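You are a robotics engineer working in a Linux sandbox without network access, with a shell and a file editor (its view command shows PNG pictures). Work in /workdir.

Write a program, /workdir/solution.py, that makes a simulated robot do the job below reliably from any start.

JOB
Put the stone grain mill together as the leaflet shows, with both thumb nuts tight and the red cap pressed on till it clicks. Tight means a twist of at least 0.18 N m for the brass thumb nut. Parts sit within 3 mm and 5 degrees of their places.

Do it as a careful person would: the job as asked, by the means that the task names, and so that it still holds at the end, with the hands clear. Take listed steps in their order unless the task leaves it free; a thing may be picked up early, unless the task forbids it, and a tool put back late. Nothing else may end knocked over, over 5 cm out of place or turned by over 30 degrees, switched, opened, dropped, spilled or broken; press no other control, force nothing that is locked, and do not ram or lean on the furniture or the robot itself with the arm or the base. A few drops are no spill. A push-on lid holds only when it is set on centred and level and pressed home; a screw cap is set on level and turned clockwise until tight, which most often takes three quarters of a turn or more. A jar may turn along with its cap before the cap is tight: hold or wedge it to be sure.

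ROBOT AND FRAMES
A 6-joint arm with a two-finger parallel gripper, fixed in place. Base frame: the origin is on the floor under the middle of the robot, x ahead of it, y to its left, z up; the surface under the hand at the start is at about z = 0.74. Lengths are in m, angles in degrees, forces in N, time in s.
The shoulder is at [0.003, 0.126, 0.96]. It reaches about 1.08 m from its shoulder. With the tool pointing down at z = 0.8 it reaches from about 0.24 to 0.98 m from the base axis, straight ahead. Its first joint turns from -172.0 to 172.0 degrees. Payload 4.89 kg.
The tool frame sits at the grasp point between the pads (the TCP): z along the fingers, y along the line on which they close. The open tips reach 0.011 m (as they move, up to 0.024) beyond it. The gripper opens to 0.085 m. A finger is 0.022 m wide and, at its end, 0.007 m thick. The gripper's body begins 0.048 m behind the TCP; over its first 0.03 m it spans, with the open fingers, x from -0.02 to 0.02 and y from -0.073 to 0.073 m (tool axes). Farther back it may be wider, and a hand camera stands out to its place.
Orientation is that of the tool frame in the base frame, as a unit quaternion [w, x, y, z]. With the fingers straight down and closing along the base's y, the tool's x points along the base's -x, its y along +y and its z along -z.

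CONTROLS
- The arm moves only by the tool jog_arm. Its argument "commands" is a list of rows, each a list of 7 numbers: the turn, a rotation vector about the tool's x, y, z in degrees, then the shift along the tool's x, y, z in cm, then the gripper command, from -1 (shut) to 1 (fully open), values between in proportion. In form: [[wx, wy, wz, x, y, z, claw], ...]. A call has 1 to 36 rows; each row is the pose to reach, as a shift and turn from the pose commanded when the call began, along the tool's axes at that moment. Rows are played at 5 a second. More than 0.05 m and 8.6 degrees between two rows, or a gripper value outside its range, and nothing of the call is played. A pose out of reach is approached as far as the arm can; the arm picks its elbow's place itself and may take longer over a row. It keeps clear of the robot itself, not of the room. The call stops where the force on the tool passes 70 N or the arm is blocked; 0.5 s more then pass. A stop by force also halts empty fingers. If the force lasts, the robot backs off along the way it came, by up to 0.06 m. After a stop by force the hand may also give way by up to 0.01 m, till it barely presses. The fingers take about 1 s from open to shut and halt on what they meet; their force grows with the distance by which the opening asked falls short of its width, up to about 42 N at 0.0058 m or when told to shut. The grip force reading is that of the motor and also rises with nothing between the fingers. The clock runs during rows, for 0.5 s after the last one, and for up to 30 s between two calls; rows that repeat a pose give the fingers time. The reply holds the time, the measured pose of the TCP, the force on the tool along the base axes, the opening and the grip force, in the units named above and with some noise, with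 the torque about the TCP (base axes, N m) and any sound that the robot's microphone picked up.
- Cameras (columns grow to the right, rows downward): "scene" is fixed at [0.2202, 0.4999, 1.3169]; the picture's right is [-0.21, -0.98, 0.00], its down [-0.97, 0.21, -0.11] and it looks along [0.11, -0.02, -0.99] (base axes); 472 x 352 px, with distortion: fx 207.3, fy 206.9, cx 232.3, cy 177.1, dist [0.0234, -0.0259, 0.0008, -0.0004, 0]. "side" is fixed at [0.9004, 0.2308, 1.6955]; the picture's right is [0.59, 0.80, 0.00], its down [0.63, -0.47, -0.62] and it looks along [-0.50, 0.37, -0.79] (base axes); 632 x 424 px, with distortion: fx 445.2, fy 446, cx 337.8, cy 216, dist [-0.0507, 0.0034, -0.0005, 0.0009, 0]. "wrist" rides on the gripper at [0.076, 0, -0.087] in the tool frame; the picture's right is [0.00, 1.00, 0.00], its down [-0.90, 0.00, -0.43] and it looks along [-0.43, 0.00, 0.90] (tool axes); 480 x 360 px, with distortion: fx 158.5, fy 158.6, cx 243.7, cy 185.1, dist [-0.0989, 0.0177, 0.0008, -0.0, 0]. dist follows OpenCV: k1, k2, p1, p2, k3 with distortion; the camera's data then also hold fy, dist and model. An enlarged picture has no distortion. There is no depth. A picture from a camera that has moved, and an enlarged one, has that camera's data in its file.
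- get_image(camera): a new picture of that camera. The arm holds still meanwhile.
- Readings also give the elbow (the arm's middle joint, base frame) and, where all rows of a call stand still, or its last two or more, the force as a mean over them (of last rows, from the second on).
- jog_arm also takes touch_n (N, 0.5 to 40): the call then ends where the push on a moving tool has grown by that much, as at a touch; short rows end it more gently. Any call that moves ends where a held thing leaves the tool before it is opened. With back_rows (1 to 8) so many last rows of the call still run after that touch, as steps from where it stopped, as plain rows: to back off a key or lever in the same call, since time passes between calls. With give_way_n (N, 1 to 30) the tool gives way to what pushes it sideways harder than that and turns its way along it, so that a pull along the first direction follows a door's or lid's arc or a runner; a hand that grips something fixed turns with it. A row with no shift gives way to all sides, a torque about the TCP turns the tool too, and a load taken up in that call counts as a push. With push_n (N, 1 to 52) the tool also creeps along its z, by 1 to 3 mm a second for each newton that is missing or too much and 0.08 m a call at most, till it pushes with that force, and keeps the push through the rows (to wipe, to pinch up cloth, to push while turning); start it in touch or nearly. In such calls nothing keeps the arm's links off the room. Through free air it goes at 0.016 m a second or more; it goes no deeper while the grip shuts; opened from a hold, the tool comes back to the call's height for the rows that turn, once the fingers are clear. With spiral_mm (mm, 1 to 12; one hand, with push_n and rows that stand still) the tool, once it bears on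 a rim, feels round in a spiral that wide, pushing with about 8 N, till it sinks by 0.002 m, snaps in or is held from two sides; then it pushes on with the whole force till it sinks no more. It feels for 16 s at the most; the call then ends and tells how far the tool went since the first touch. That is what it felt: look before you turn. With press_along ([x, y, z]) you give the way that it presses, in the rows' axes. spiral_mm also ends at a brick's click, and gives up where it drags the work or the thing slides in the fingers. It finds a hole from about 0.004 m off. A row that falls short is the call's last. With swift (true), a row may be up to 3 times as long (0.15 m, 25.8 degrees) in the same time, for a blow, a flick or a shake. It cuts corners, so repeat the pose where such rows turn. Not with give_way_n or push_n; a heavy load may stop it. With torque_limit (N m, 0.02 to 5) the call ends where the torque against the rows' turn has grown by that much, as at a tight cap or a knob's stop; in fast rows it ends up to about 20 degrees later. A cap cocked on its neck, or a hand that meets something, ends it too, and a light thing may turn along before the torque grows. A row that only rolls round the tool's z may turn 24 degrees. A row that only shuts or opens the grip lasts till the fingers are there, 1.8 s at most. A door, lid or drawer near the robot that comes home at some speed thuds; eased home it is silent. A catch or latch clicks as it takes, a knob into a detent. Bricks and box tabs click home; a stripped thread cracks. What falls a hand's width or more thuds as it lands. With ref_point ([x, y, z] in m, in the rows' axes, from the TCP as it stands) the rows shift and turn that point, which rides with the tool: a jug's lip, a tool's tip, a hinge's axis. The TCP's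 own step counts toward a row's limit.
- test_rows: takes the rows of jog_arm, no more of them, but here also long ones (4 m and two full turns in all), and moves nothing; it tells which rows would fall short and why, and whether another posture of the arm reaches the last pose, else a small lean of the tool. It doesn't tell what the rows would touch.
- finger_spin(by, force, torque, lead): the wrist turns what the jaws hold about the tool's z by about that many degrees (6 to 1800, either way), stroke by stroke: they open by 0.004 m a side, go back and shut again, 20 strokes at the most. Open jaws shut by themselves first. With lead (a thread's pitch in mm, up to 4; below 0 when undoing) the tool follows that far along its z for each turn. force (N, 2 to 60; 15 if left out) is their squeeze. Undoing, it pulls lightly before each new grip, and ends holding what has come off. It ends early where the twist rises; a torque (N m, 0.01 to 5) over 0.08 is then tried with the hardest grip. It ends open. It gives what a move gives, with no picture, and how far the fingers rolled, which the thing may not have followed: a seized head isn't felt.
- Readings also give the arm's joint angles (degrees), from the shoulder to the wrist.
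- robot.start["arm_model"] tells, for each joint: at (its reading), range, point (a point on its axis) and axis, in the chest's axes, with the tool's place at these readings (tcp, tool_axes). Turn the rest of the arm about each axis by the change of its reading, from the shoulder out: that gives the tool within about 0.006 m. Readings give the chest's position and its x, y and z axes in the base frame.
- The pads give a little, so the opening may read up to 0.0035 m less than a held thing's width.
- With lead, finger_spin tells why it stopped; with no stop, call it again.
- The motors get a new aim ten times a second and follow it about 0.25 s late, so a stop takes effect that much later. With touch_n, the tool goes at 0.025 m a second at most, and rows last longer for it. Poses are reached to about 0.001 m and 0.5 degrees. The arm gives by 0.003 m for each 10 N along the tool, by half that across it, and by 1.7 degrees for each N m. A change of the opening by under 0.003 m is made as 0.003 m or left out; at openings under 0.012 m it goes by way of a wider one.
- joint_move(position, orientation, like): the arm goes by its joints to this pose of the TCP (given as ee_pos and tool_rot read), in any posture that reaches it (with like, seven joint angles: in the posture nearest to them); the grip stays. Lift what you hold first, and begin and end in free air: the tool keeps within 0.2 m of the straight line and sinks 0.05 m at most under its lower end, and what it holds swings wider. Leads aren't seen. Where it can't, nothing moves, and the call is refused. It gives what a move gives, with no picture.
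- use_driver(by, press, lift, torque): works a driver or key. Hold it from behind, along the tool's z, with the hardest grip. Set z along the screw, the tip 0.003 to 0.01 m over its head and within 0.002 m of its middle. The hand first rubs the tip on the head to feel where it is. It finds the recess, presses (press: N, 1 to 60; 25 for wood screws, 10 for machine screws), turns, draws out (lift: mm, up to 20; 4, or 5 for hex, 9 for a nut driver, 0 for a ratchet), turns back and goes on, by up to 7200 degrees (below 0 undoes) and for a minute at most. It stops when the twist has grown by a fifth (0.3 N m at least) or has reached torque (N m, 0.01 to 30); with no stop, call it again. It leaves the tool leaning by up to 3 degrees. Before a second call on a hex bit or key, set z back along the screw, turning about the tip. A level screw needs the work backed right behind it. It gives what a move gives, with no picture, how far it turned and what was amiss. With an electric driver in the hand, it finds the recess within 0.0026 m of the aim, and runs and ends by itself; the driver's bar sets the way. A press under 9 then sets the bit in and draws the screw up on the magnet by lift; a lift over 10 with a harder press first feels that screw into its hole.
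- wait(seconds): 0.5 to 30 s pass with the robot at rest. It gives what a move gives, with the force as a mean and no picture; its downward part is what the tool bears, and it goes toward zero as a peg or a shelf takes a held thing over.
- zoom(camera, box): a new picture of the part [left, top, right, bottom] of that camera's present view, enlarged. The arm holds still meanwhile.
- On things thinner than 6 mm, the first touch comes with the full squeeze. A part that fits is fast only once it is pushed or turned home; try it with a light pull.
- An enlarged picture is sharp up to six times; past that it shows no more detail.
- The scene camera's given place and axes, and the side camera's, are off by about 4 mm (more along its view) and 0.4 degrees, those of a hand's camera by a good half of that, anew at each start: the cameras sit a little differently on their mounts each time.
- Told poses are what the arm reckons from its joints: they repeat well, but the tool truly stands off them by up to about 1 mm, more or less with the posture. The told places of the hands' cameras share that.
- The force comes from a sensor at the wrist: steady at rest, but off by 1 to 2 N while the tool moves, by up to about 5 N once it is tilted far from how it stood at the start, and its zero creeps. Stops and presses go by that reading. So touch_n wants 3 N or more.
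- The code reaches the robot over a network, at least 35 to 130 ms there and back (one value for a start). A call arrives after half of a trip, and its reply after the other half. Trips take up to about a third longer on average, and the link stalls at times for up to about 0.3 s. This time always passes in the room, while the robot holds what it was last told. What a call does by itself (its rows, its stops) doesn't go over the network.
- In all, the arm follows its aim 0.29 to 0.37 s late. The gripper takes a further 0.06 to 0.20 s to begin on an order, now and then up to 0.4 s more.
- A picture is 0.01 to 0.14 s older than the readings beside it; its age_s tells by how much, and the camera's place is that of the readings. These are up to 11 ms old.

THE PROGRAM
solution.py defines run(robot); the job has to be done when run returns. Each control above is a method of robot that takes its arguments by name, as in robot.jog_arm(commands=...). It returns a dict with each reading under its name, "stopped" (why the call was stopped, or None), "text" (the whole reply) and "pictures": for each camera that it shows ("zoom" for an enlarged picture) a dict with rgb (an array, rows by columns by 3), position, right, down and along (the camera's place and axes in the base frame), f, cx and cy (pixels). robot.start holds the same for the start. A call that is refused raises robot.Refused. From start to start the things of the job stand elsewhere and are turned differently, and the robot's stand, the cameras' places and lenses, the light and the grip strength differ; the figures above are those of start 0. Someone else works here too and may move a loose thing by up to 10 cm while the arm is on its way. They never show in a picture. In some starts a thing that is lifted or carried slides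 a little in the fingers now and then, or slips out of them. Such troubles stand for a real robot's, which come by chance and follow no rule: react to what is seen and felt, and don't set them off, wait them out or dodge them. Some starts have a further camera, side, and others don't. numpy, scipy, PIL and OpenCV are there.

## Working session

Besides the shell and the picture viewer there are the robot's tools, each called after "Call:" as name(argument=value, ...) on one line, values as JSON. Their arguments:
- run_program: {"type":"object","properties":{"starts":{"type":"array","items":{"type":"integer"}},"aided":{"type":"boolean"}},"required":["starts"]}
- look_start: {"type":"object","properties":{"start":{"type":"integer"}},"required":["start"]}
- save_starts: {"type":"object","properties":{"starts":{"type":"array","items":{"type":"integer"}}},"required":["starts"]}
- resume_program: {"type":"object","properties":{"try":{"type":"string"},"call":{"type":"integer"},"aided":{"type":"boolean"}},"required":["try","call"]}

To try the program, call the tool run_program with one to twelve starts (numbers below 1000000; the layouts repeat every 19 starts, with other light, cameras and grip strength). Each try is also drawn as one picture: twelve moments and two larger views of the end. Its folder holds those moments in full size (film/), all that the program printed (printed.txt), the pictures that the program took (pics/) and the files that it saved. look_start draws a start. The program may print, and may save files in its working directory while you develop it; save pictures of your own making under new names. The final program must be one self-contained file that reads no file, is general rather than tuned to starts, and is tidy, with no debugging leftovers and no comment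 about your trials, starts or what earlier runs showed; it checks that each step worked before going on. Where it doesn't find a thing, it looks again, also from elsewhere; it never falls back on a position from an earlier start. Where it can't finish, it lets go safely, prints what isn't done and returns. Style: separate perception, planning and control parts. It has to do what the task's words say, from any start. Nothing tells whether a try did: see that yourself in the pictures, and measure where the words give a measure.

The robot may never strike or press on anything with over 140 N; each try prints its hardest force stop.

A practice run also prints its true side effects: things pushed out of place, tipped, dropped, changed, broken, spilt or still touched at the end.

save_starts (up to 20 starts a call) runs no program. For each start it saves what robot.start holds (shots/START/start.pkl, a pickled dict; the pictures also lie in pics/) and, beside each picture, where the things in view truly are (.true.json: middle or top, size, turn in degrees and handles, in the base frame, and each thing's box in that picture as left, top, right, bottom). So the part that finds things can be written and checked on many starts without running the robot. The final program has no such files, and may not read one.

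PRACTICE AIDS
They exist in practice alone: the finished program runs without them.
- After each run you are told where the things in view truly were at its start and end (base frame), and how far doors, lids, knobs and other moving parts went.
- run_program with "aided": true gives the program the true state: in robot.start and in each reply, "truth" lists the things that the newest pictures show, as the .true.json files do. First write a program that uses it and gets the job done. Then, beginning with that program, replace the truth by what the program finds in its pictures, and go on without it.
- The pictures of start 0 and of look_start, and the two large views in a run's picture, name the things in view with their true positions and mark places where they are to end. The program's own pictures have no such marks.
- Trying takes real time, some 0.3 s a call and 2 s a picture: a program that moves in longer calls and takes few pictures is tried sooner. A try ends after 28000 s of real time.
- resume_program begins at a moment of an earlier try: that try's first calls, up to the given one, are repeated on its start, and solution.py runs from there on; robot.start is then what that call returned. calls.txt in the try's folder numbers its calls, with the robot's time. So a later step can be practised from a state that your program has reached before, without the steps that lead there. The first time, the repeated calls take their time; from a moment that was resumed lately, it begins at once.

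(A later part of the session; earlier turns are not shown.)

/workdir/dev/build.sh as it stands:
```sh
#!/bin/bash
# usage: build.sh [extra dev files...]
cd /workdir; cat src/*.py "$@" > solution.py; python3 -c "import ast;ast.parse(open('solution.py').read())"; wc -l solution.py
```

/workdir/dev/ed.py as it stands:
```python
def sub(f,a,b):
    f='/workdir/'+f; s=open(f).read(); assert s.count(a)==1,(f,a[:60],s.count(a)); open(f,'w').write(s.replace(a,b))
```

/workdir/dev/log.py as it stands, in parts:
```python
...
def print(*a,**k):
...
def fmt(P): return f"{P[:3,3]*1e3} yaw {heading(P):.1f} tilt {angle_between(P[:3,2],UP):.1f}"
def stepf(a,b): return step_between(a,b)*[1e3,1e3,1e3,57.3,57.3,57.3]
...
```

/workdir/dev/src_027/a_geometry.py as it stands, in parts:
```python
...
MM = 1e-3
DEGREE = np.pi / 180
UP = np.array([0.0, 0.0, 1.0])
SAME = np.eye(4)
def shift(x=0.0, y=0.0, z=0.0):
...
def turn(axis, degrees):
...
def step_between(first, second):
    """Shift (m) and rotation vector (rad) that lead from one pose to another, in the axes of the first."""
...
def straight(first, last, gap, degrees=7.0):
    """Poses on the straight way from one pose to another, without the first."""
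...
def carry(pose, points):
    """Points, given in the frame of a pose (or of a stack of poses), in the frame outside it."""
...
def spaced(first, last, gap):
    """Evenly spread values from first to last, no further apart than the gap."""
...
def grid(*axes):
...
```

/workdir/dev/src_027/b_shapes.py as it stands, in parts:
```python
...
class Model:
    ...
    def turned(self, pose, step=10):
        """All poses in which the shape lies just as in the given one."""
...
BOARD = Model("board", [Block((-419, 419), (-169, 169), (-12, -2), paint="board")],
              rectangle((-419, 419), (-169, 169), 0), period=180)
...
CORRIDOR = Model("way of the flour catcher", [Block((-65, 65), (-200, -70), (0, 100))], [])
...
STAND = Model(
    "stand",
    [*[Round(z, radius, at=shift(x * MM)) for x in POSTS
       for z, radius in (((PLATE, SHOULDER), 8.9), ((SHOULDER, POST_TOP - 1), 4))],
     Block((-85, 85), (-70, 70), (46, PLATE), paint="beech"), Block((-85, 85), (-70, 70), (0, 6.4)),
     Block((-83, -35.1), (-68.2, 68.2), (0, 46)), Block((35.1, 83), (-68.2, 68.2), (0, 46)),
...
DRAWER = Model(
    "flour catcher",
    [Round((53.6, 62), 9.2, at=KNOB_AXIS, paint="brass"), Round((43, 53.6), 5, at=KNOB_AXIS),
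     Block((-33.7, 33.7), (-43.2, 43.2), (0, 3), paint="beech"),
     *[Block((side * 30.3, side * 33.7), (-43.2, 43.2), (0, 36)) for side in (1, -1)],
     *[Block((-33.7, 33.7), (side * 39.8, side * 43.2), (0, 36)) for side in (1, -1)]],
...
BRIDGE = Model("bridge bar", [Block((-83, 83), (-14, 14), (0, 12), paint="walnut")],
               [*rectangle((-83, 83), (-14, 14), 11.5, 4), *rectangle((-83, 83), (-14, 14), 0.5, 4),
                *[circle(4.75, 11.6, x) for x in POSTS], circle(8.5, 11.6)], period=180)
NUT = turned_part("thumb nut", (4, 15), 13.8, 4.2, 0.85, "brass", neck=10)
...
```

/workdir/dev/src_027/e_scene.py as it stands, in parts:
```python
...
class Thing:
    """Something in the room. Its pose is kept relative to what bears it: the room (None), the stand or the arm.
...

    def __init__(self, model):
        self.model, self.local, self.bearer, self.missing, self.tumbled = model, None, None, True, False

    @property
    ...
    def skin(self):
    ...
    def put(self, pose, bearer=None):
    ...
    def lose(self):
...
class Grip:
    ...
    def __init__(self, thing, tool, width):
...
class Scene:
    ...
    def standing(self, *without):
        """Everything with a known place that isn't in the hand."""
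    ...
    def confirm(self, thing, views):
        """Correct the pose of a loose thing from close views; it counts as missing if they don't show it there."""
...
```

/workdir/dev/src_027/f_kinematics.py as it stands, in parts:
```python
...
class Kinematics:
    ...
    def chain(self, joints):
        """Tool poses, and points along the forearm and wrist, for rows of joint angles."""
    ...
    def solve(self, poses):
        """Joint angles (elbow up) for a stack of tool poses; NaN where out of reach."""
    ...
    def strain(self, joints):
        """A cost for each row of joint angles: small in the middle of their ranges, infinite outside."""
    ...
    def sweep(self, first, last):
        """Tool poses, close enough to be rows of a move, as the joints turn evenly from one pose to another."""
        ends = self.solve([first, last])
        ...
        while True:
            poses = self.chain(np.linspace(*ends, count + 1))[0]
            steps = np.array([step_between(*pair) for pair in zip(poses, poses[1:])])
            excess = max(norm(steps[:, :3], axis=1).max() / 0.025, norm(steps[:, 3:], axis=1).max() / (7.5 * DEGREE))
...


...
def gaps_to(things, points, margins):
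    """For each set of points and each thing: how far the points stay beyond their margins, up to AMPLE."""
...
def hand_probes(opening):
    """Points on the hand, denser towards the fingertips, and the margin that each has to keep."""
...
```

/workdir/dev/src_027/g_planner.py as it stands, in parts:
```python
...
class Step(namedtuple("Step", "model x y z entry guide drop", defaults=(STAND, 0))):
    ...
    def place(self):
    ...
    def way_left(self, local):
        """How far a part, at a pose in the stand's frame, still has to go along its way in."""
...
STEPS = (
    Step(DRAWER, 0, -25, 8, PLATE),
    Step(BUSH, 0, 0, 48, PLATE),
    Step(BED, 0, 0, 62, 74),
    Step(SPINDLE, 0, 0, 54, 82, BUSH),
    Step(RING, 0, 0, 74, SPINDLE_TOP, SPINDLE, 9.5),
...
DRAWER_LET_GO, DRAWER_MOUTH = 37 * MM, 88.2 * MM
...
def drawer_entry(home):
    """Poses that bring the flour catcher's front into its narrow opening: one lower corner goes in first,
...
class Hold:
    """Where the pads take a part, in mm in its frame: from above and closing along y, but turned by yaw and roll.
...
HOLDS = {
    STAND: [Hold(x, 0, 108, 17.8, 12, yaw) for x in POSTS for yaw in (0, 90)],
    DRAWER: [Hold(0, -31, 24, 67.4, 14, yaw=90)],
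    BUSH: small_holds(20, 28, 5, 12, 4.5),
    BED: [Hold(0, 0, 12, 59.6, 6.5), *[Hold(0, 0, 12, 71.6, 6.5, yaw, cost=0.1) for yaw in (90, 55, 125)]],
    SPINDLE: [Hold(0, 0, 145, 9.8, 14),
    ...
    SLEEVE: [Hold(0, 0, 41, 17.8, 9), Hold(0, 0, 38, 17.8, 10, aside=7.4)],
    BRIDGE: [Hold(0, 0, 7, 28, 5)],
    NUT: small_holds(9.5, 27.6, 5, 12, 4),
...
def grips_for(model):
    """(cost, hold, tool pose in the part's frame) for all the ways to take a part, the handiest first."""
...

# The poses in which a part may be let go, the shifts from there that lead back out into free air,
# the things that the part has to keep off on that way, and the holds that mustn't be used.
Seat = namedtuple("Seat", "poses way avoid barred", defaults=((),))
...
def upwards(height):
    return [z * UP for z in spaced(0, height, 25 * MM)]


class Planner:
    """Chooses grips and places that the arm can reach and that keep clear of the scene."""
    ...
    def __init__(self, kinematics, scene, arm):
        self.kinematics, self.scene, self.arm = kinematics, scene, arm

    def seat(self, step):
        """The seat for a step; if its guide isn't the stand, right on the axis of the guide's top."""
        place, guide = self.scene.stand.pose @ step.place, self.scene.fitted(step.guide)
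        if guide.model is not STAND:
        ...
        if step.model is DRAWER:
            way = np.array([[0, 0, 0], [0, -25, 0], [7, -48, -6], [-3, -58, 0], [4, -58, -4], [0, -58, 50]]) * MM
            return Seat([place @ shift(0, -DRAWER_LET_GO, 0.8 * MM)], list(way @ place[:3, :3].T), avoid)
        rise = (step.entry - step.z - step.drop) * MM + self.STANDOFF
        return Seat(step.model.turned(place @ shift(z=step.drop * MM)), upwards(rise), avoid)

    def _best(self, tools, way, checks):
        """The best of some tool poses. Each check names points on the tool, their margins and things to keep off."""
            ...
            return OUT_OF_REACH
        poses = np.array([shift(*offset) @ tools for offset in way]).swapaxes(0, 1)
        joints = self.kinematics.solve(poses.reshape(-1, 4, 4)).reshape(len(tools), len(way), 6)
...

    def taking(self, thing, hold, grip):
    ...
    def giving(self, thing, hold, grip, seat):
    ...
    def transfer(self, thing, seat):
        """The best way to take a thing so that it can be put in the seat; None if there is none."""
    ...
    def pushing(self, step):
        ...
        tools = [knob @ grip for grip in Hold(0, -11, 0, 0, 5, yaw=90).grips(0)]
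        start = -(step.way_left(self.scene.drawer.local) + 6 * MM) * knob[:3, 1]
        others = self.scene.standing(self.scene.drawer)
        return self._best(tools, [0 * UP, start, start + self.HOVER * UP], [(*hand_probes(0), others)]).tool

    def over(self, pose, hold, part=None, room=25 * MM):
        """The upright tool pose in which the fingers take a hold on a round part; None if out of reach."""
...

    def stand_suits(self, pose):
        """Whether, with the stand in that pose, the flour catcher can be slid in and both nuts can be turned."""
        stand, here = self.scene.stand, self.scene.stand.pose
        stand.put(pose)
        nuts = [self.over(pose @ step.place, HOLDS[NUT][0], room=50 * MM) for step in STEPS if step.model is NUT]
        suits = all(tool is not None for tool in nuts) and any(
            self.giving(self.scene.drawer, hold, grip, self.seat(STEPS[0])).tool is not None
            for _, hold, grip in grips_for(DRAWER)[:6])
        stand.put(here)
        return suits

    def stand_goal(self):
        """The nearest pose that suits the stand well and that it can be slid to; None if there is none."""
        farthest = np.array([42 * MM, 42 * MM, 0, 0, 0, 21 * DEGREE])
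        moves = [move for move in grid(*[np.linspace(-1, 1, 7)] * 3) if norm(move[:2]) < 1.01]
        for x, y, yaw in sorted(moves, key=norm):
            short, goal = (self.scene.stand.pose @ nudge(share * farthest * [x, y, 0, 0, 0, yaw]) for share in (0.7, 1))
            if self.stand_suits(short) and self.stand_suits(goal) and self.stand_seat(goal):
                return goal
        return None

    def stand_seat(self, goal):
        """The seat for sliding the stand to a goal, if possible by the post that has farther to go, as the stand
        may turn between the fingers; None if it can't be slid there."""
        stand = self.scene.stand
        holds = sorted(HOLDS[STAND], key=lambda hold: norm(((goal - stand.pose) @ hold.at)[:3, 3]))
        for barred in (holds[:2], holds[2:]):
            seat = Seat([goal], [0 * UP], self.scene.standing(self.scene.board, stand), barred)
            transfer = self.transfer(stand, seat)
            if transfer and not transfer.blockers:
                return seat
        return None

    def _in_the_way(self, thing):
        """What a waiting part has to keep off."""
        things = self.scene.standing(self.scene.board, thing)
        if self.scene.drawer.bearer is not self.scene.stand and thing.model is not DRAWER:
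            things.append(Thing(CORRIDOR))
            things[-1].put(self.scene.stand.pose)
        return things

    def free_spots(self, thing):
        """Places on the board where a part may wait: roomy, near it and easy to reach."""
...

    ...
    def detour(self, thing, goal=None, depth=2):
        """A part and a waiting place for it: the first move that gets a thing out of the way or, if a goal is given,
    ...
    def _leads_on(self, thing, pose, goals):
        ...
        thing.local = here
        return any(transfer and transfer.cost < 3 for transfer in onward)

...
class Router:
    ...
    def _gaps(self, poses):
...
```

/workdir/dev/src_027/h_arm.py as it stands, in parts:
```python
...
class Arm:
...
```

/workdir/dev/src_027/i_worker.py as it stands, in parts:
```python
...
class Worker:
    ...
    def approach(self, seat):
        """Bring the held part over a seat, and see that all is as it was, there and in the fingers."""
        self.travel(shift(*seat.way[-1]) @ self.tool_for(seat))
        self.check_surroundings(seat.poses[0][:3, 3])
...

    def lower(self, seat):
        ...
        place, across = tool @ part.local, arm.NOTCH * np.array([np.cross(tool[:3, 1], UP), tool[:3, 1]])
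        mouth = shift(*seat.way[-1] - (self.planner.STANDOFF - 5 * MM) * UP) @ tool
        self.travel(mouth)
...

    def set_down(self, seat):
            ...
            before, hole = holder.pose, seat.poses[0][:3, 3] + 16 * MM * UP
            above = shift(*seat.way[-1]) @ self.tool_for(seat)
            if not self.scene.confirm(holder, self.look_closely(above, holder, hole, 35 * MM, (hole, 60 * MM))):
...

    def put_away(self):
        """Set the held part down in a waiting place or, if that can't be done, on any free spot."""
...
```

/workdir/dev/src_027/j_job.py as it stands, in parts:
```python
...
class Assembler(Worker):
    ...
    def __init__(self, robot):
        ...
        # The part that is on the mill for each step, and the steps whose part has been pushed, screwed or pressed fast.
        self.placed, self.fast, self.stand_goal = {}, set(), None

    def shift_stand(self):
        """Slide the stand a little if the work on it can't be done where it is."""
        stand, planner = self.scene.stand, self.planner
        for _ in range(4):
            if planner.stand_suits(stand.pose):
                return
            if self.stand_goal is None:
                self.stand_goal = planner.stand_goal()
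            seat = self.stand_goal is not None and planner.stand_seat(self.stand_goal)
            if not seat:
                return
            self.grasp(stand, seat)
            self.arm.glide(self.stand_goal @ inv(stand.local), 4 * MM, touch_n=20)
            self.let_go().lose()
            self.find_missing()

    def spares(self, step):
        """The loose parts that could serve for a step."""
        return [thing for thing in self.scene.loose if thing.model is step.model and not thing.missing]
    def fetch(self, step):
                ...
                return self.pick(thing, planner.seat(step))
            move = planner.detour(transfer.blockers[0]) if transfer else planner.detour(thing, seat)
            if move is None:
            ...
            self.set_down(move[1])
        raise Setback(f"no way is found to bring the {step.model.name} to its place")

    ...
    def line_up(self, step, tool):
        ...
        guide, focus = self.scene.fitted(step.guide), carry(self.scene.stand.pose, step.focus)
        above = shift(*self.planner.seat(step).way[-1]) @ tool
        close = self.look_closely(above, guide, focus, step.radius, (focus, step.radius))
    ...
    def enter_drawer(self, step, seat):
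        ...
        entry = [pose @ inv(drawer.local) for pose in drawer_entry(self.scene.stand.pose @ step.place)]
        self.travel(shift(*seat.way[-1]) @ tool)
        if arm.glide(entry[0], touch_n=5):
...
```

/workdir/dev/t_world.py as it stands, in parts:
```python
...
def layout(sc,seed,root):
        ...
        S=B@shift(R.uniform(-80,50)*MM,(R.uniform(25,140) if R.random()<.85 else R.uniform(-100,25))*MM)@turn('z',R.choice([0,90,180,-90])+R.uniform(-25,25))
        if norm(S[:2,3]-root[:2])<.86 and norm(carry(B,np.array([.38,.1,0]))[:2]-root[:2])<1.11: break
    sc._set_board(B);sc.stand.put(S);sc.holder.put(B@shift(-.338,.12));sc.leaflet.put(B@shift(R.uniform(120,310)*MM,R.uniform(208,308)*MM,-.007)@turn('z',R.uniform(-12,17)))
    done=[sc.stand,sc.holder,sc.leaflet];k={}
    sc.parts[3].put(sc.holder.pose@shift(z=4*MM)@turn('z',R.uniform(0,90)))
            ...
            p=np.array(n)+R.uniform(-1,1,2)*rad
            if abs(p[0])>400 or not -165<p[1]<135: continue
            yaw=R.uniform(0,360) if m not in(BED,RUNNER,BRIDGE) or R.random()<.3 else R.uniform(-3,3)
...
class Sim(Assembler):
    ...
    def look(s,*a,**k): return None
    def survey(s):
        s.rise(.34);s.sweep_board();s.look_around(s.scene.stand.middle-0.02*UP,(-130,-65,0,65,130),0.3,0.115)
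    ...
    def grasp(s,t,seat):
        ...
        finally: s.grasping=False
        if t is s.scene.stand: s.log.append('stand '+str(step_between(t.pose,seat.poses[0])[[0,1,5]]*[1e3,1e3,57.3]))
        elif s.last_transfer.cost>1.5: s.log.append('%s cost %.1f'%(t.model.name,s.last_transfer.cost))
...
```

View /workdir/m1.png

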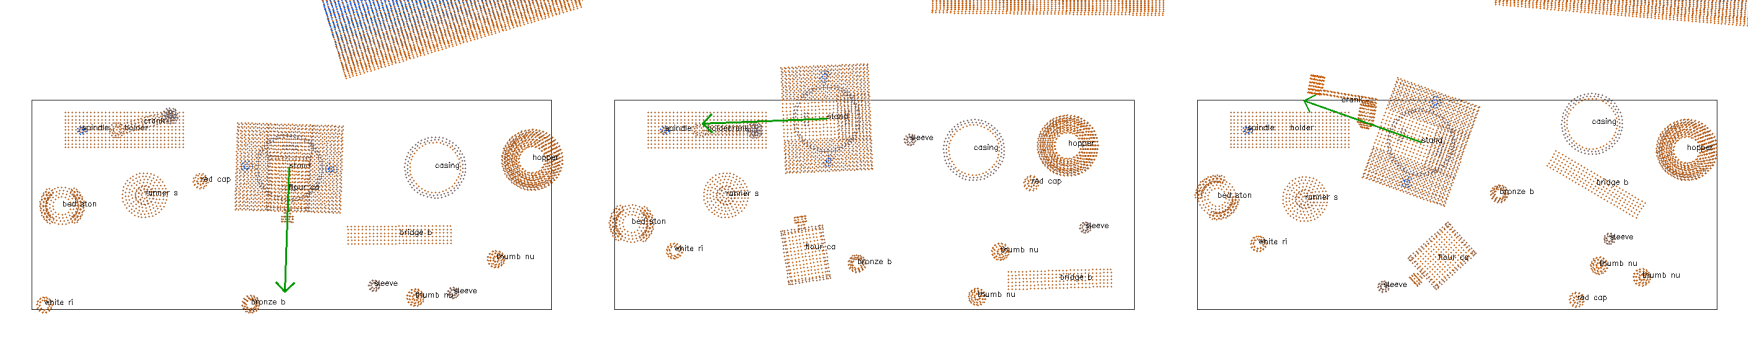

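```bash
cd /workdir; pkill -f t_world; python3 - <<'E'
exec(open('/workdir/dev/ed.py').read())
g='src/g_planner.py'
sub(g,"""# The poses in which a part may be let go, the shifts from there that lead back out into free air,""","""# The poses in which a part may be let go, the moves from there that lead back out into free air,""")
sub(g,"return [z * UP for z in spaced(0, height, 25 * MM)]","return [shift(z=z) for z in spaced(0, height, 25 * MM)]")
sub(g,"""            way = np.array([[0, 0, 0], [0, -25, 0], [7, -48, -6], [-3, -58, 0], [4, -58, -4], [0, -58, 50]]) * MM
            return Seat([place @ shift(0, -DRAWER_LET_GO, 0.8 * MM)], list(way @ place[:3, :3].T), avoid)
""","""            inside = place @ shift(0, -DRAWER_LET_GO, 0.8 * MM)
            way = [inside, *drawer_entry(place)[::2][::-1], inside @ shift(0, -58 * MM, self.HOVER)]
            return Seat([inside], [pose @ inv(inside) for pose in way], avoid)
""")
sub(g,"poses = np.array([shift(*offset) @ tools for offset in way]).swapaxes(0, 1)","poses = np.array([move @ tools for move in way]).swapaxes(0, 1)")
sub(g,"""        start = -(step.way_left(self.scene.drawer.local) + 6 * MM) * knob[:3, 1]
        others = self.scene.standing(self.scene.drawer)
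        return self._best(tools, [0 * UP, start, start + self.HOVER * UP], [(*hand_probes(0), others)]).tool
""","""        start = shift(*-(step.way_left(self.scene.drawer.local) + 6 * MM) * knob[:3, 1])
        others = self.scene.standing(self.scene.drawer)
        return self._best(tools, [SAME, start, shift(z=self.HOVER) @ start], [(*hand_probes(0), others)]).tool
""")
s=open(g).read();a=s.index("    def stand_suits(");b=s.index("    def free_spots(")
s=s[:a]+'''    def stand_suits(self, pose):
        """Whether, with the stand in that pose, the flour catcher can be slid in and both nuts can be turned."""
        stand, here = self.scene.stand, self.scene.stand.pose
        stand.put(pose)
        seat = self.seat(STEPS[0])
        drawer = (self.giving(self.scene.drawer, hold, grip, seat).tool for _, hold, grip in grips_for(DRAWER)[:6])
        nuts = (self.over(pose @ step.place, HOLDS[NUT][0], room=50 * MM) for step in STEPS if step.model is NUT)
        suits = any(tool is not None for tool in drawer) and all(tool is not None for tool in nuts)
        stand.put(here)
        return suits

    def _stand_fits(self, way):
        """Whether the stand, on a way, stays on the board and keeps off what can't be moved."""
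        scene, board = self.scene, inv(self.scene.board.pose)
        bounds = np.maximum(np.abs(board @ scene.stand.pose)[:2, 3] + MM, BOARD.body.high[:2] - 70 * MM)
        fixed = scene.standing(scene.board, scene.stand, *scene.parts)
        return ((np.abs(board @ way[-1])[:2, 3] < bounds).all()
                and gaps_to(fixed, carry(np.array(way), STAND.body.skin(15 * MM)), 3 * MM).min() >= 0)

    def _stand_seat(self, way):
        """The seat for sliding the stand along a way, if possible by the post that has farther to go, as the stand
        may turn between the fingers; None if it can't be slid there."""
        stand = self.scene.stand
        holds = sorted(HOLDS[STAND], key=lambda hold: norm(((way[-1] - stand.pose) @ hold.at)[:3, 3]))
        moves, avoid = [pose @ inv(way[-1]) for pose in way[::-1]], self.scene.standing(self.scene.board, stand)
        seats = [Seat(way[-1:], moves, avoid, barred) for barred in (holds[:2], holds[2:])]
        return next((seat for seat in seats if self.transfer(stand, seat)), None)

    def stand_stage(self):
        """The seat for the next stage of the stand's way to the nearest pose that suits it well; or None."""
        here, counts = self.scene.stand.pose, (-10, -7, -5, -3, -2, -1, 0, 1, 2, 3, 5, 7, 10)
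        for x, y, yaw in sorted(grid(counts, counts, counts), key=norm)[1:]:
            goal = here @ shift(14 * MM * x, 14 * MM * y) @ turn("z", 7 * yaw)
            way = straight(here, goal, 15 * MM, 7.5)
            if self._stand_fits(way) and all(map(self.stand_suits, [here, *way][:-3:-1])):
                seat = self._stand_seat(way[:3])
                if seat:
                    self.stand_way = way
                    return seat
        return None

    def _in_the_way(self, thing):
        """What a waiting part has to keep off: the other things, and the ways of the stand and the flour catcher."""
        things = self.scene.standing(self.scene.board, thing) + [Thing(STAND, pose) for pose in self.stand_way]
        if self.scene.drawer.bearer is not self.scene.stand and thing.model is not DRAWER:
            things.append(Thing(CORRIDOR, [self.scene.stand.pose, *self.stand_way][-1]))
        return things

'''+s[b:]
open(g,'w').write(s)
sub(g,"""        self.kinematics, self.scene, self.arm = kinematics, scene, arm

    def seat(""","""        self.kinematics, self.scene, self.arm = kinematics, scene, arm
        # The poses through which the stand has yet to be slid.
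        self.stand_way = []

    def seat(""")
sub(g,"transfer and transfer.cost < 3 for","transfer and (transfer.cost < 3 or transfer.blockers) for")
sub(g,"    DRAWER: [Hold(0, -31, 24, 67.4, 14, yaw=90)],","""    DRAWER: [Hold(0, -31, 24, 67.4, 14, yaw=90), Hold(0, 41.5, 29, 3.4, 7, cost=0.6),
             *[Hold(x, 0, 29, 3.4, 7, yaw=90, cost=0.6) for x in (32, -32)]],""")
sub(g,"    BRIDGE: [Hold(0, 0, 7, 28, 5)],","    BRIDGE: [Hold(0, 0, 7, 28, 5), Hold(45, 0, 7, 28, 5, cost=0.6)],")
sub('src/e_scene.py',"""    def __init__(self, model):
        self.model, self.local, self.bearer, self.missing, self.tumbled = model, None, None, True, False
""","""    def __init__(self, model, pose=None):
        self.model, self.local, self.bearer, self.missing, self.tumbled = model, pose, None, pose is None, False
""")
w='src/i_worker.py';j='src/j_job.py'
sub(w,"self.travel(shift(*seat.way[-1]) @ self.tool_for(seat))","self.travel(seat.way[-1] @ self.tool_for(seat))")
sub(w,"mouth = shift(*seat.way[-1] - (self.planner.STANDOFF - 5 * MM) * UP) @ tool","mouth = shift(z=5 * MM - self.planner.STANDOFF) @ seat.way[-1] @ tool")
sub(w,"above = shift(*seat.way[-1]) @ self.tool_for(seat)","above = seat.way[-1] @ self.tool_for(seat)")
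sub(w,'''    def put_away(self):''','''    def move_aside(self, thing, goal=None):
        """Make the first move that gets a thing out of the way or, if a goal is given, handier for that goal."""
        move = self.planner.detour(thing, goal)
        if move is None:
            thing.tumbled, radius = True, thing.model.body.radius + 20 * MM
            self.scene.confirm(thing, self.look_around(thing.middle, (-90, 0, 90), 0.27, radius))
            raise Setback(f"no way is found to move the {thing.model.name}")
        self.pick(*move)
        self.set_down(move[1])

    def put_away(self):''')
sub(j,"above = shift(*self.planner.seat(step).way[-1]) @ tool","above = self.planner.seat(step).way[-1] @ tool")
sub(j,"self.travel(shift(*seat.way[-1]) @ tool)","self.travel(seat.way[-1] @ tool)")
sub(j,"self.placed, self.fast, self.stand_goal = {}, set(), None","self.placed, self.fast = {}, set()")
s=open(j).read();a=s.index("    def shift_stand(");b=s.index("    def spares(")
s=s[:a]+'''    def shift_stand(self):
        """Slide the stand, a stage at a time, if the work on it can't be done where it is."""
        stand, planner = self.scene.stand, self.planner
        for _ in range(20):
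            seat = not planner.stand_suits(stand.pose) and planner.stand_stage()
            if not seat:
                break
            blockers = planner.transfer(stand, seat).blockers
            if blockers:
                self.move_aside(blockers[0])
            else:
                self.grasp(stand, seat)
                self.arm.glide(seat.poses[0] @ inv(stand.local), 4 * MM, touch_n=20)
                self.let_go().lose()
                self.find_missing()
        planner.stand_way = []

'''+s[b:]
a=s.index("            move = planner.detour(transfer.blockers[0])");b=s.index("        raise Setback(f\"no way is found to bring")
s=s[:a]+'''            if transfer:
                self.move_aside(transfer.blockers[0])
            else:
                self.move_aside(thing, seat)
'''+s[b:]
open(j,'w').write(s)
# test generator: drop impossible cases
t='dev/t_world.py'
sub(t,"<1.11: break","<1.09: break")
sub(t,"    done=[sc.stand","    if min(flat_gap(sc.stand,o) for o in (sc.holder,sc.leaflet))<GAP: return layout(sc,seed+100000,root)\n    done=[sc.stand")
sub(t,"            if abs(p[0])>400 or","            if norm((carry(B,np.r_[p*MM,0])-root)[:2])>(1.0 if m is BRIDGE else 1.075) or abs(p[0])>400 or")
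sub(t,"if t is s.scene.stand: s.log.append('stand '+str(step_between(t.pose,seat.poses[0])[[0,1,5]]*[1e3,1e3,57.3]))","if t is s.scene.stand: s.log.append('stand%d '%s.robot_n()+str((step_between(t.pose,seat.poses[0])[[0,1,5]]*[1e3,1e3,57.3]).round()))")
sub(t,"    def survey(s):","    def robot_n(s): return len(s.planner.stand_way)\n    def survey(s):")
E
grep -n "Thing(" src/*.py; export OMP_NUM_THREADS=1; (timeout 560 python3 dev/t_world.py 9 10 19 60 64 100 107 > /tmp/w1.txt & timeout 560 python3 dev/t_world.py 92 103 111 118 119 102 65 >/tmp/w2.txt; wait); cat /tmp/w?.txt | cut -c1-500
```

```text
src/e_scene.py:136:        self.fixtures = self.board, self.table, self.leaflet = Thing(BOARD), Thing(TABLE), Thing(LEAFLET)
src/e_scene.py:138:        self.stand, self.holder = Thing(STAND), Thing(HOLDER)
src/e_scene.py:139:        self.parts = [Thing(model) for model in (DRAWER, BUSH, BED, SPINDLE, RING, RUNNER, CASING, HOPPER,
src/g_planner.py:304:        things = self.scene.standing(self.scene.board, thing) + [Thing(STAND, pose) for pose in self.stand_way]
src/g_planner.py:306:            things.append(Thing(CORRIDOR, [self.scene.stand.pose, *self.stand_way][-1]))
OK   9 root [-321. -650.] stand [-25.  70.] yaw -94 r 778 47s stand3 [14. 28.  0.]
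OK   10 root [-420. -651.] stand [23. 83.] yaw 11 r 857 39s park sleeve; stand4 [-21. -32.  -5.]; park red cap
OK   19 root [-370. -550.] stand [40. 32.] yaw 101 r 712 44s park flour catcher; park casing
OK   60 root [-270. -500.] stand [-76. 139.] yaw -87 r 668 45s stand5 [17. 17. 21.]; stand3 [ 28. -14.  -0.]; park crank; park runner stone
OK   64 root [-370. -650.] stand [-12.  62.] yaw 159 r 797 46s park crank; stand5 [ 0. 42.  0.]; park flour catcher; stand2 [ 0. 28.  0.]; park crank
FAIL 100 root [-470. -550.] stand [38. 47.] yaw -66 r 784 36s park red cap; !no way is found to move the bridge bar
OK   107 root [-270. -600.] stand [-18. 110.] yaw 159 r 753 43s stand2 [-0. 28. -0.]
OK   92 root [-420. -450.] stand [-21. 111.] yaw 7 r 688 55s park crank
OK   103 root [-370. -500.] stand [-51. 124.] yaw 160 r 701 50s park sleeve; stand4 [-21.  32.  -5.]
OK   111 root [-320. -450.] stand [-58. 101.] yaw -110 r 610 48s stand5 [  0.   0. -21.]; park crank; stand2 [  0.  -0. -14.]
OK   118 root [-320. -650.] stand [42. 50.] yaw 157 r 788 39s park flour catcher; stand5 [ 0. 42.  0.]; stand2 [-14.  14.   0.]
OK   119 root [-320. -650.] stand [15. 42.] yaw 66 r 768 41s bridge bar cost 1.7; park bridge bar; park thumb nut
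FAIL 102 root [-320. -450.] stand [-4. 59.] yaw -2 r 599 22s park thumb nut; crank cost 1.6; park crank; park red cap; !there is no clear way for the arm
OK   65 root [-270. -450.] stand [-13.  51.] yaw -85 r 564 43s !there is no clear way for the arm
```

```bash
cd /workdir; python3 - <<'E'
exec(open('/workdir/dev/ed.py').read())
g='src/g_planner.py'
sub(g,"if self._stand_fits(way) and all(map(self.stand_suits, [here, *way][:-3:-1])):","if len(way) > 1 and self._stand_fits(way) and all(map(self.stand_suits, way[-2:])):")
sub(g,"counts), key=norm)[1:]:","counts), key=norm):")
E
cat > /tmp/e.py <<'E'
exec(open('/workdir/dev/t_world.py').read())
class Stop(Exception): pass
def rg(s): raise Stop
Sim.regroup=rg
_t=Sim.travel
def tr(s,goal): s.goal=goal;_t(s,goal)
Sim.travel=tr
for seed in (102,65):
    W=world(seed)
    try: W.assemble()
    except Stop: pass
    K=W.kinematics;ends=np.array([W.arm.pose,W.goal]);print(W.log,W.held and W.held.model.name,[fmt(e) for e in ends]);J=K.solve(ends);print(J,K.strain(J),[(t.model.name,g) for t,g in zip(W.scene.standing(),W.router._gaps(ends).T*1e3) if g.min()<9.9])
    need=np.minimum(W.router._gaps(ends).min(0),.004)-.002
    for level in (.09,.17,.25,.33):
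        ups=[W.router._way_up(e,level,need) for e in ends]
        if any(u is None for u in ups): print(level,[u is not None for u in ups]);continue
        rows=np.array(K.sweep(ups[0][-1],ups[1][-1]));J=K.solve(rows);print(level,J[0],J[-1],K.strain(J).round(1),[(t.model.name,g.min()) for t,g in zip(W.scene.standing(),W.router._gaps(rows).T*1e3) if g.min()<3])
W=world(100)
try: W.assemble()
except Stop: pass
b=[t for t in W.scene.parts if t.model is BRIDGE][0];print(W.step.model.name,fmt(b.pose),norm((b.middle-W.kinematics.root)[:2]));draw(W)
for c,h,g in grips_for(BRIDGE):
    r=W.planner.taking(b,h,g);J=W.kinematics.solve([p@g for p in BRIDGE.turned(b.pose)]);print('%.2f'%c,h.at[0,3],r.cost,J[:,2])
E
OMP_NUM_THREADS=1 python3 /tmp/e.py 2>&1 | cut -c1-300
```

```text
['park thumb nut', 'crank cost 1.6', 'park crank', 'park red cap'] None ['[376.07 509.18 875.4 ] yaw -111.81 tilt 180.00', '[275.57 250.52 846.4 ] yaw -110.71 tilt 180.00']
[[ 45.24  23.39 103.03 126.42  90.   -22.95]
 [ 25.36  -7.93 146.22 138.29  90.   -43.94]] [0.   0.26] [('stand', array([ 3.52, 10.  ]))]
0.09 [ 43.58  20.68 106.58 127.27  90.   -24.7 ] [ 25.36  -9.13 145.67 136.54  90.   -43.94] [0.  0.  0.  0.  0.  0.  0.  0.  0.  0.1 0.2 0.3] [('stand', np.float64(-4.629955948496306))]
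0.17 [ 43.73  16.15 102.13 118.28  90.   -24.54] [ 24.14 -22.71 139.54 116.83  90.   -45.15] [0.  0.  0.  0.  0.  0.  0.  0.  0.1 0.3 inf inf inf 0.4] []
0.25 [False, True]
0.33 [ 42.03   1.51  94.86  96.36  90.   -26.26] [ 22.8  -31.6  119.68  88.08  90.   -46.5 ] [0.  0.  0.  0.1 0.3 inf inf inf inf inf inf 0.4] []
[] red cap ['[302.09 368.39 831.26] yaw 134.58 tilt 164.00', '[ 316.43  502.14 1021.26] yaw 134.73 tilt 164.00']
[[ 29.91   9.31 132.56 137.72  74.53  74.77]
 [ 42.09   7.95 100.77 107.96  74.02  87.26]] [0. 0.] []
0.09 [ 31.27   4.41 126.89 127.53  74.48  76.16] [ 42.09   7.95 100.77 107.96  74.02  87.26] [0. 0. 0. 0. 0. 0. 0. 0. 0.] [('stand', np.float64(-4.790705600723228)), ('spindle', np.float64(-0.8970249094717715)), ('hopper', np.float64(-0.7663345127513206)), ('sleeve', np.float64(-2.984199787158426)),
0.17 [ 27.36 -11.23 127.59 111.53  74.8   72.13] [ 42.09   7.95 100.77 107.96  74.02  87.26] [0.3 0.2 0.1 0.  0.  0.  0.  0.  0. ] [('crank', np.float64(-9.435678580753365))]
0.25 [ 25.98 -17.93 120.74  97.61  74.93  70.7 ] [ 42.09   7.52  99.72 106.49  74.02  87.26] [inf inf 0.4 0.2 0.1 0.  0.  0.  0.  0. ] []
0.33 [ 25.98 -19.32 109.89  85.36  74.93  70.7 ] [42.09  5.38 90.18 94.81 74.02 87.26] [inf inf inf 0.3 0.2 0.  0.  0.  0.  0. ] []
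bridge bar [797.65 644.07 752.  ] yaw 1.63 tilt 0.00 0.9793412226030094
0.00 0.0 inf [nan nan]
0.08 0.0 inf [nan nan]
0.16 0.0 inf [nan nan]
0.16 0.0 inf [nan nan]
0.25 0.0 inf [nan 25.]
0.32 0.0 inf [nan nan]
0.32 0.0 inf [  nan 33.82]
0.40 0.0 inf [  nan 39.99]
0.48 0.0 inf [  nan 43.08]
0.50 0.0 inf [25. nan]
0.60 0.045 inf [nan nan]
0.60 0.045 inf [nan nan]
0.68 0.045 inf [ nan 8.14]
0.68 0.045 inf [nan nan]
0.76 0.0 inf [38.76   nan]
0.76 0.045 inf [nan nan]
0.76 0.045 inf [ nan 8.14]
0.76 0.045 inf [ nan 29.6]
0.76 0.045 inf [nan nan]
0.85 0.045 inf [  nan 41.11]
0.85 0.045 inf [nan nan]
0.92 0.045 inf [nan nan]
0.92 0.045 inf [ nan 29.6]
0.92 0.045 inf [  nan 46.88]
0.92 0.045 inf [8.27  nan]
1.00 0.045 inf [  nan 51.38]
1.00 0.045 inf [23.15   nan]
1.08 0.045 inf [  nan 53.66]
1.08 0.045 inf [28.42   nan]
1.10 0.045 inf [nan nan]
1.10 0.045 inf [  nan 41.11]
1.36 0.045 inf [20.88   nan]
1.36 0.045 inf [  nan 50.46]
```

```bash
cd /workdir; python3 - <<'E'
exec(open('/workdir/dev/ed.py').read())
sub('src/f_kinematics.py','''as the joints turn evenly from one pose to another."""''','''as the joints turn evenly from one pose to another,
        but for the upper arm leaning forward where it passes the mast."""''')
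sub('src/f_kinematics.py',"""            poses = self.chain(np.linspace(*ends, count + 1))[0]
""","""            joints = np.linspace(*ends, count + 1)
            lean = np.maximum(np.interp(joints[:, 0], *self.MAST) + 0.5 - joints[:, 1], 0)
            joints[:, [1, 3]] += np.maximum(lean - np.linspace(lean[0], lean[-1], count + 1), 0)[:, None]
            poses = self.chain(joints)[0]
""")
E
export OMP_NUM_THREADS=1 OPENBLAS_NUM_THREADS=1; nohup python3 dev/t_world.py 102 65 120-179 > /tmp/w1.txt 2>&1 & 
cd /workdir; export OMP_NUM_THREADS=1 OPENBLAS_NUM_THREADS=1; nohup python3 dev/t_world.py 180-240 > /tmp/w2.txt 2>&1 &
sleep 570; cat /tmp/w?.txt | cut -c1-260
```

```text
OK   102 root [-320. -450.] stand [-4. 59.] yaw -2 r 599 48s park thumb nut; crank cost 1.6; park crank; park red cap
OK   65 root [-270. -450.] stand [-13.  51.] yaw -85 r 564 47s 
OK   120 root [-270. -650.] stand [-73. 100.] yaw 93 r 776 39s park casing
OK   121 root [-270. -600.] stand [-41.  92.] yaw 105 r 729 41s park flour catcher; park casing
OK   122 root [-420. -450.] stand [-70.  16.] yaw -113 r 582 42s stand3 [28. 14.  7.]; park runner stone
OK   123 root [-270. -650.] stand [-72.  42.] yaw -8 r 720 42s 
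OK   124 root [-370. -450.] stand [-3. 65.] yaw -8 r 632 48s park red cap; crank cost 1.5
OK   125 root [-320. -650.] stand [-16.  46.] yaw -166 r 759 40s 
OK   126 root [-270. -450.] stand [ 42. 138.] yaw -20 r 665 47s park flour catcher; park crank
OK   127 root [-370. -450.] stand [-53. 130.] yaw -176 r 661 46s park crank
OK   128 root [-420. -600.] stand [-19.  71.] yaw 94 r 782 37s park casing
OK   129 root [-370. -500.] stand [-50.  12.] yaw 105 r 604 46s park crank
OK   180 root [-270. -550.] stand [ 7. 49.] yaw 91 r 660 44s park casing
OK   181 root [-420. -600.] stand [-3. 94.] yaw -178 r 810 42s stand3 [28. 28. 14.]
OK   182 root [-420. -450.] stand [-39.  59.] yaw -100 r 636 47s stand3 [ 28. -14.  14.]; park runner stone; park crank
OK   183 root [-420. -450.] stand [-33.  87.] yaw -69 r 662 45s park runner stone
OK   184 root [-320. -450.] stand [ -4. -10.] yaw 77 r 541 46s park runner stone
OK   185 root [-270. -500.] stand [-10.  69.] yaw 164 r 626 54s park red cap; stand3 [-28.  14.  -0.]; park flour catcher
OK   186 root [-270. -550.] stand [  3. -10.] yaw 23 r 605 48s park bronze bush
OK   187 root [-370. -500.] stand [-34.  60.] yaw 4 r 653 53s park crank; crank cost 1.5; park crank
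OK   188 root [-320. -450.] stand [14. 95.] yaw 177 r 639 47s stand3 [28. 14. 21.]
OK   189 root [-320. -550.] stand [-62. 120.] yaw 66 r 718 44s park casing; park sleeve
OK   190 root [-270. -550.] stand [-69. -18.] yaw 19 r 568 45s park sleeve
OK   191 root [-270. -650.] stand [23. 71.] yaw 9 r 778 37s park sleeve
```

```bash
cd /workdir; cat > dev/x9.py <<'E'

# forced: wall hold on the drawer, big move of the stand, off-centre bridge
HOLDS[BRIDGE][:]=HOLDS[BRIDGE][1:]
_sv=Worker.survey;Y0=[]
def sv(w):
    _sv(w);Y0.append(w.scene.stand.pose)
    A=list(HOLDS[DRAWER]);k=1+int(w.arm.robot.start['ee_pos'][0]*1e4)%3
    for k in (k,k%3+1,(k+1)%3+1):
        HOLDS[DRAWER][:]=[A[k]];grips_for.cache_clear();print('!!! wall hold',k)
        try: w.move_aside(w.scene.drawer);break
        except Setback as e:
            print('!!! wall',e)
            if w.held: w.put_away()
    HOLDS[DRAWER][:]=A;grips_for.cache_clear()
Worker.survey=sv
_ss=Planner.stand_suits
def ss(p,pose):
    d=step_between(Y0[0],pose);return abs(d[5])>50*DEGREE and norm(d[:2])>.055 and _ss(p,pose)
Planner.stand_suits=ss
_st=Planner.stand_stage
def st(p):
    s=_st(p);print('!!! stage: at',stepf(Y0[0],p.scene.stand.pose)[[0,1,5]],'to',s and stepf(Y0[0],s.poses[0])[[0,1,5]],'goal',s and stepf(Y0[0],p.stand_way[-1])[[0,1,5]]);return s
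Planner.stand_stage=st
E
dev/build.sh dev/log.py dev/x9.py
```

```text
2474 solution.py
```

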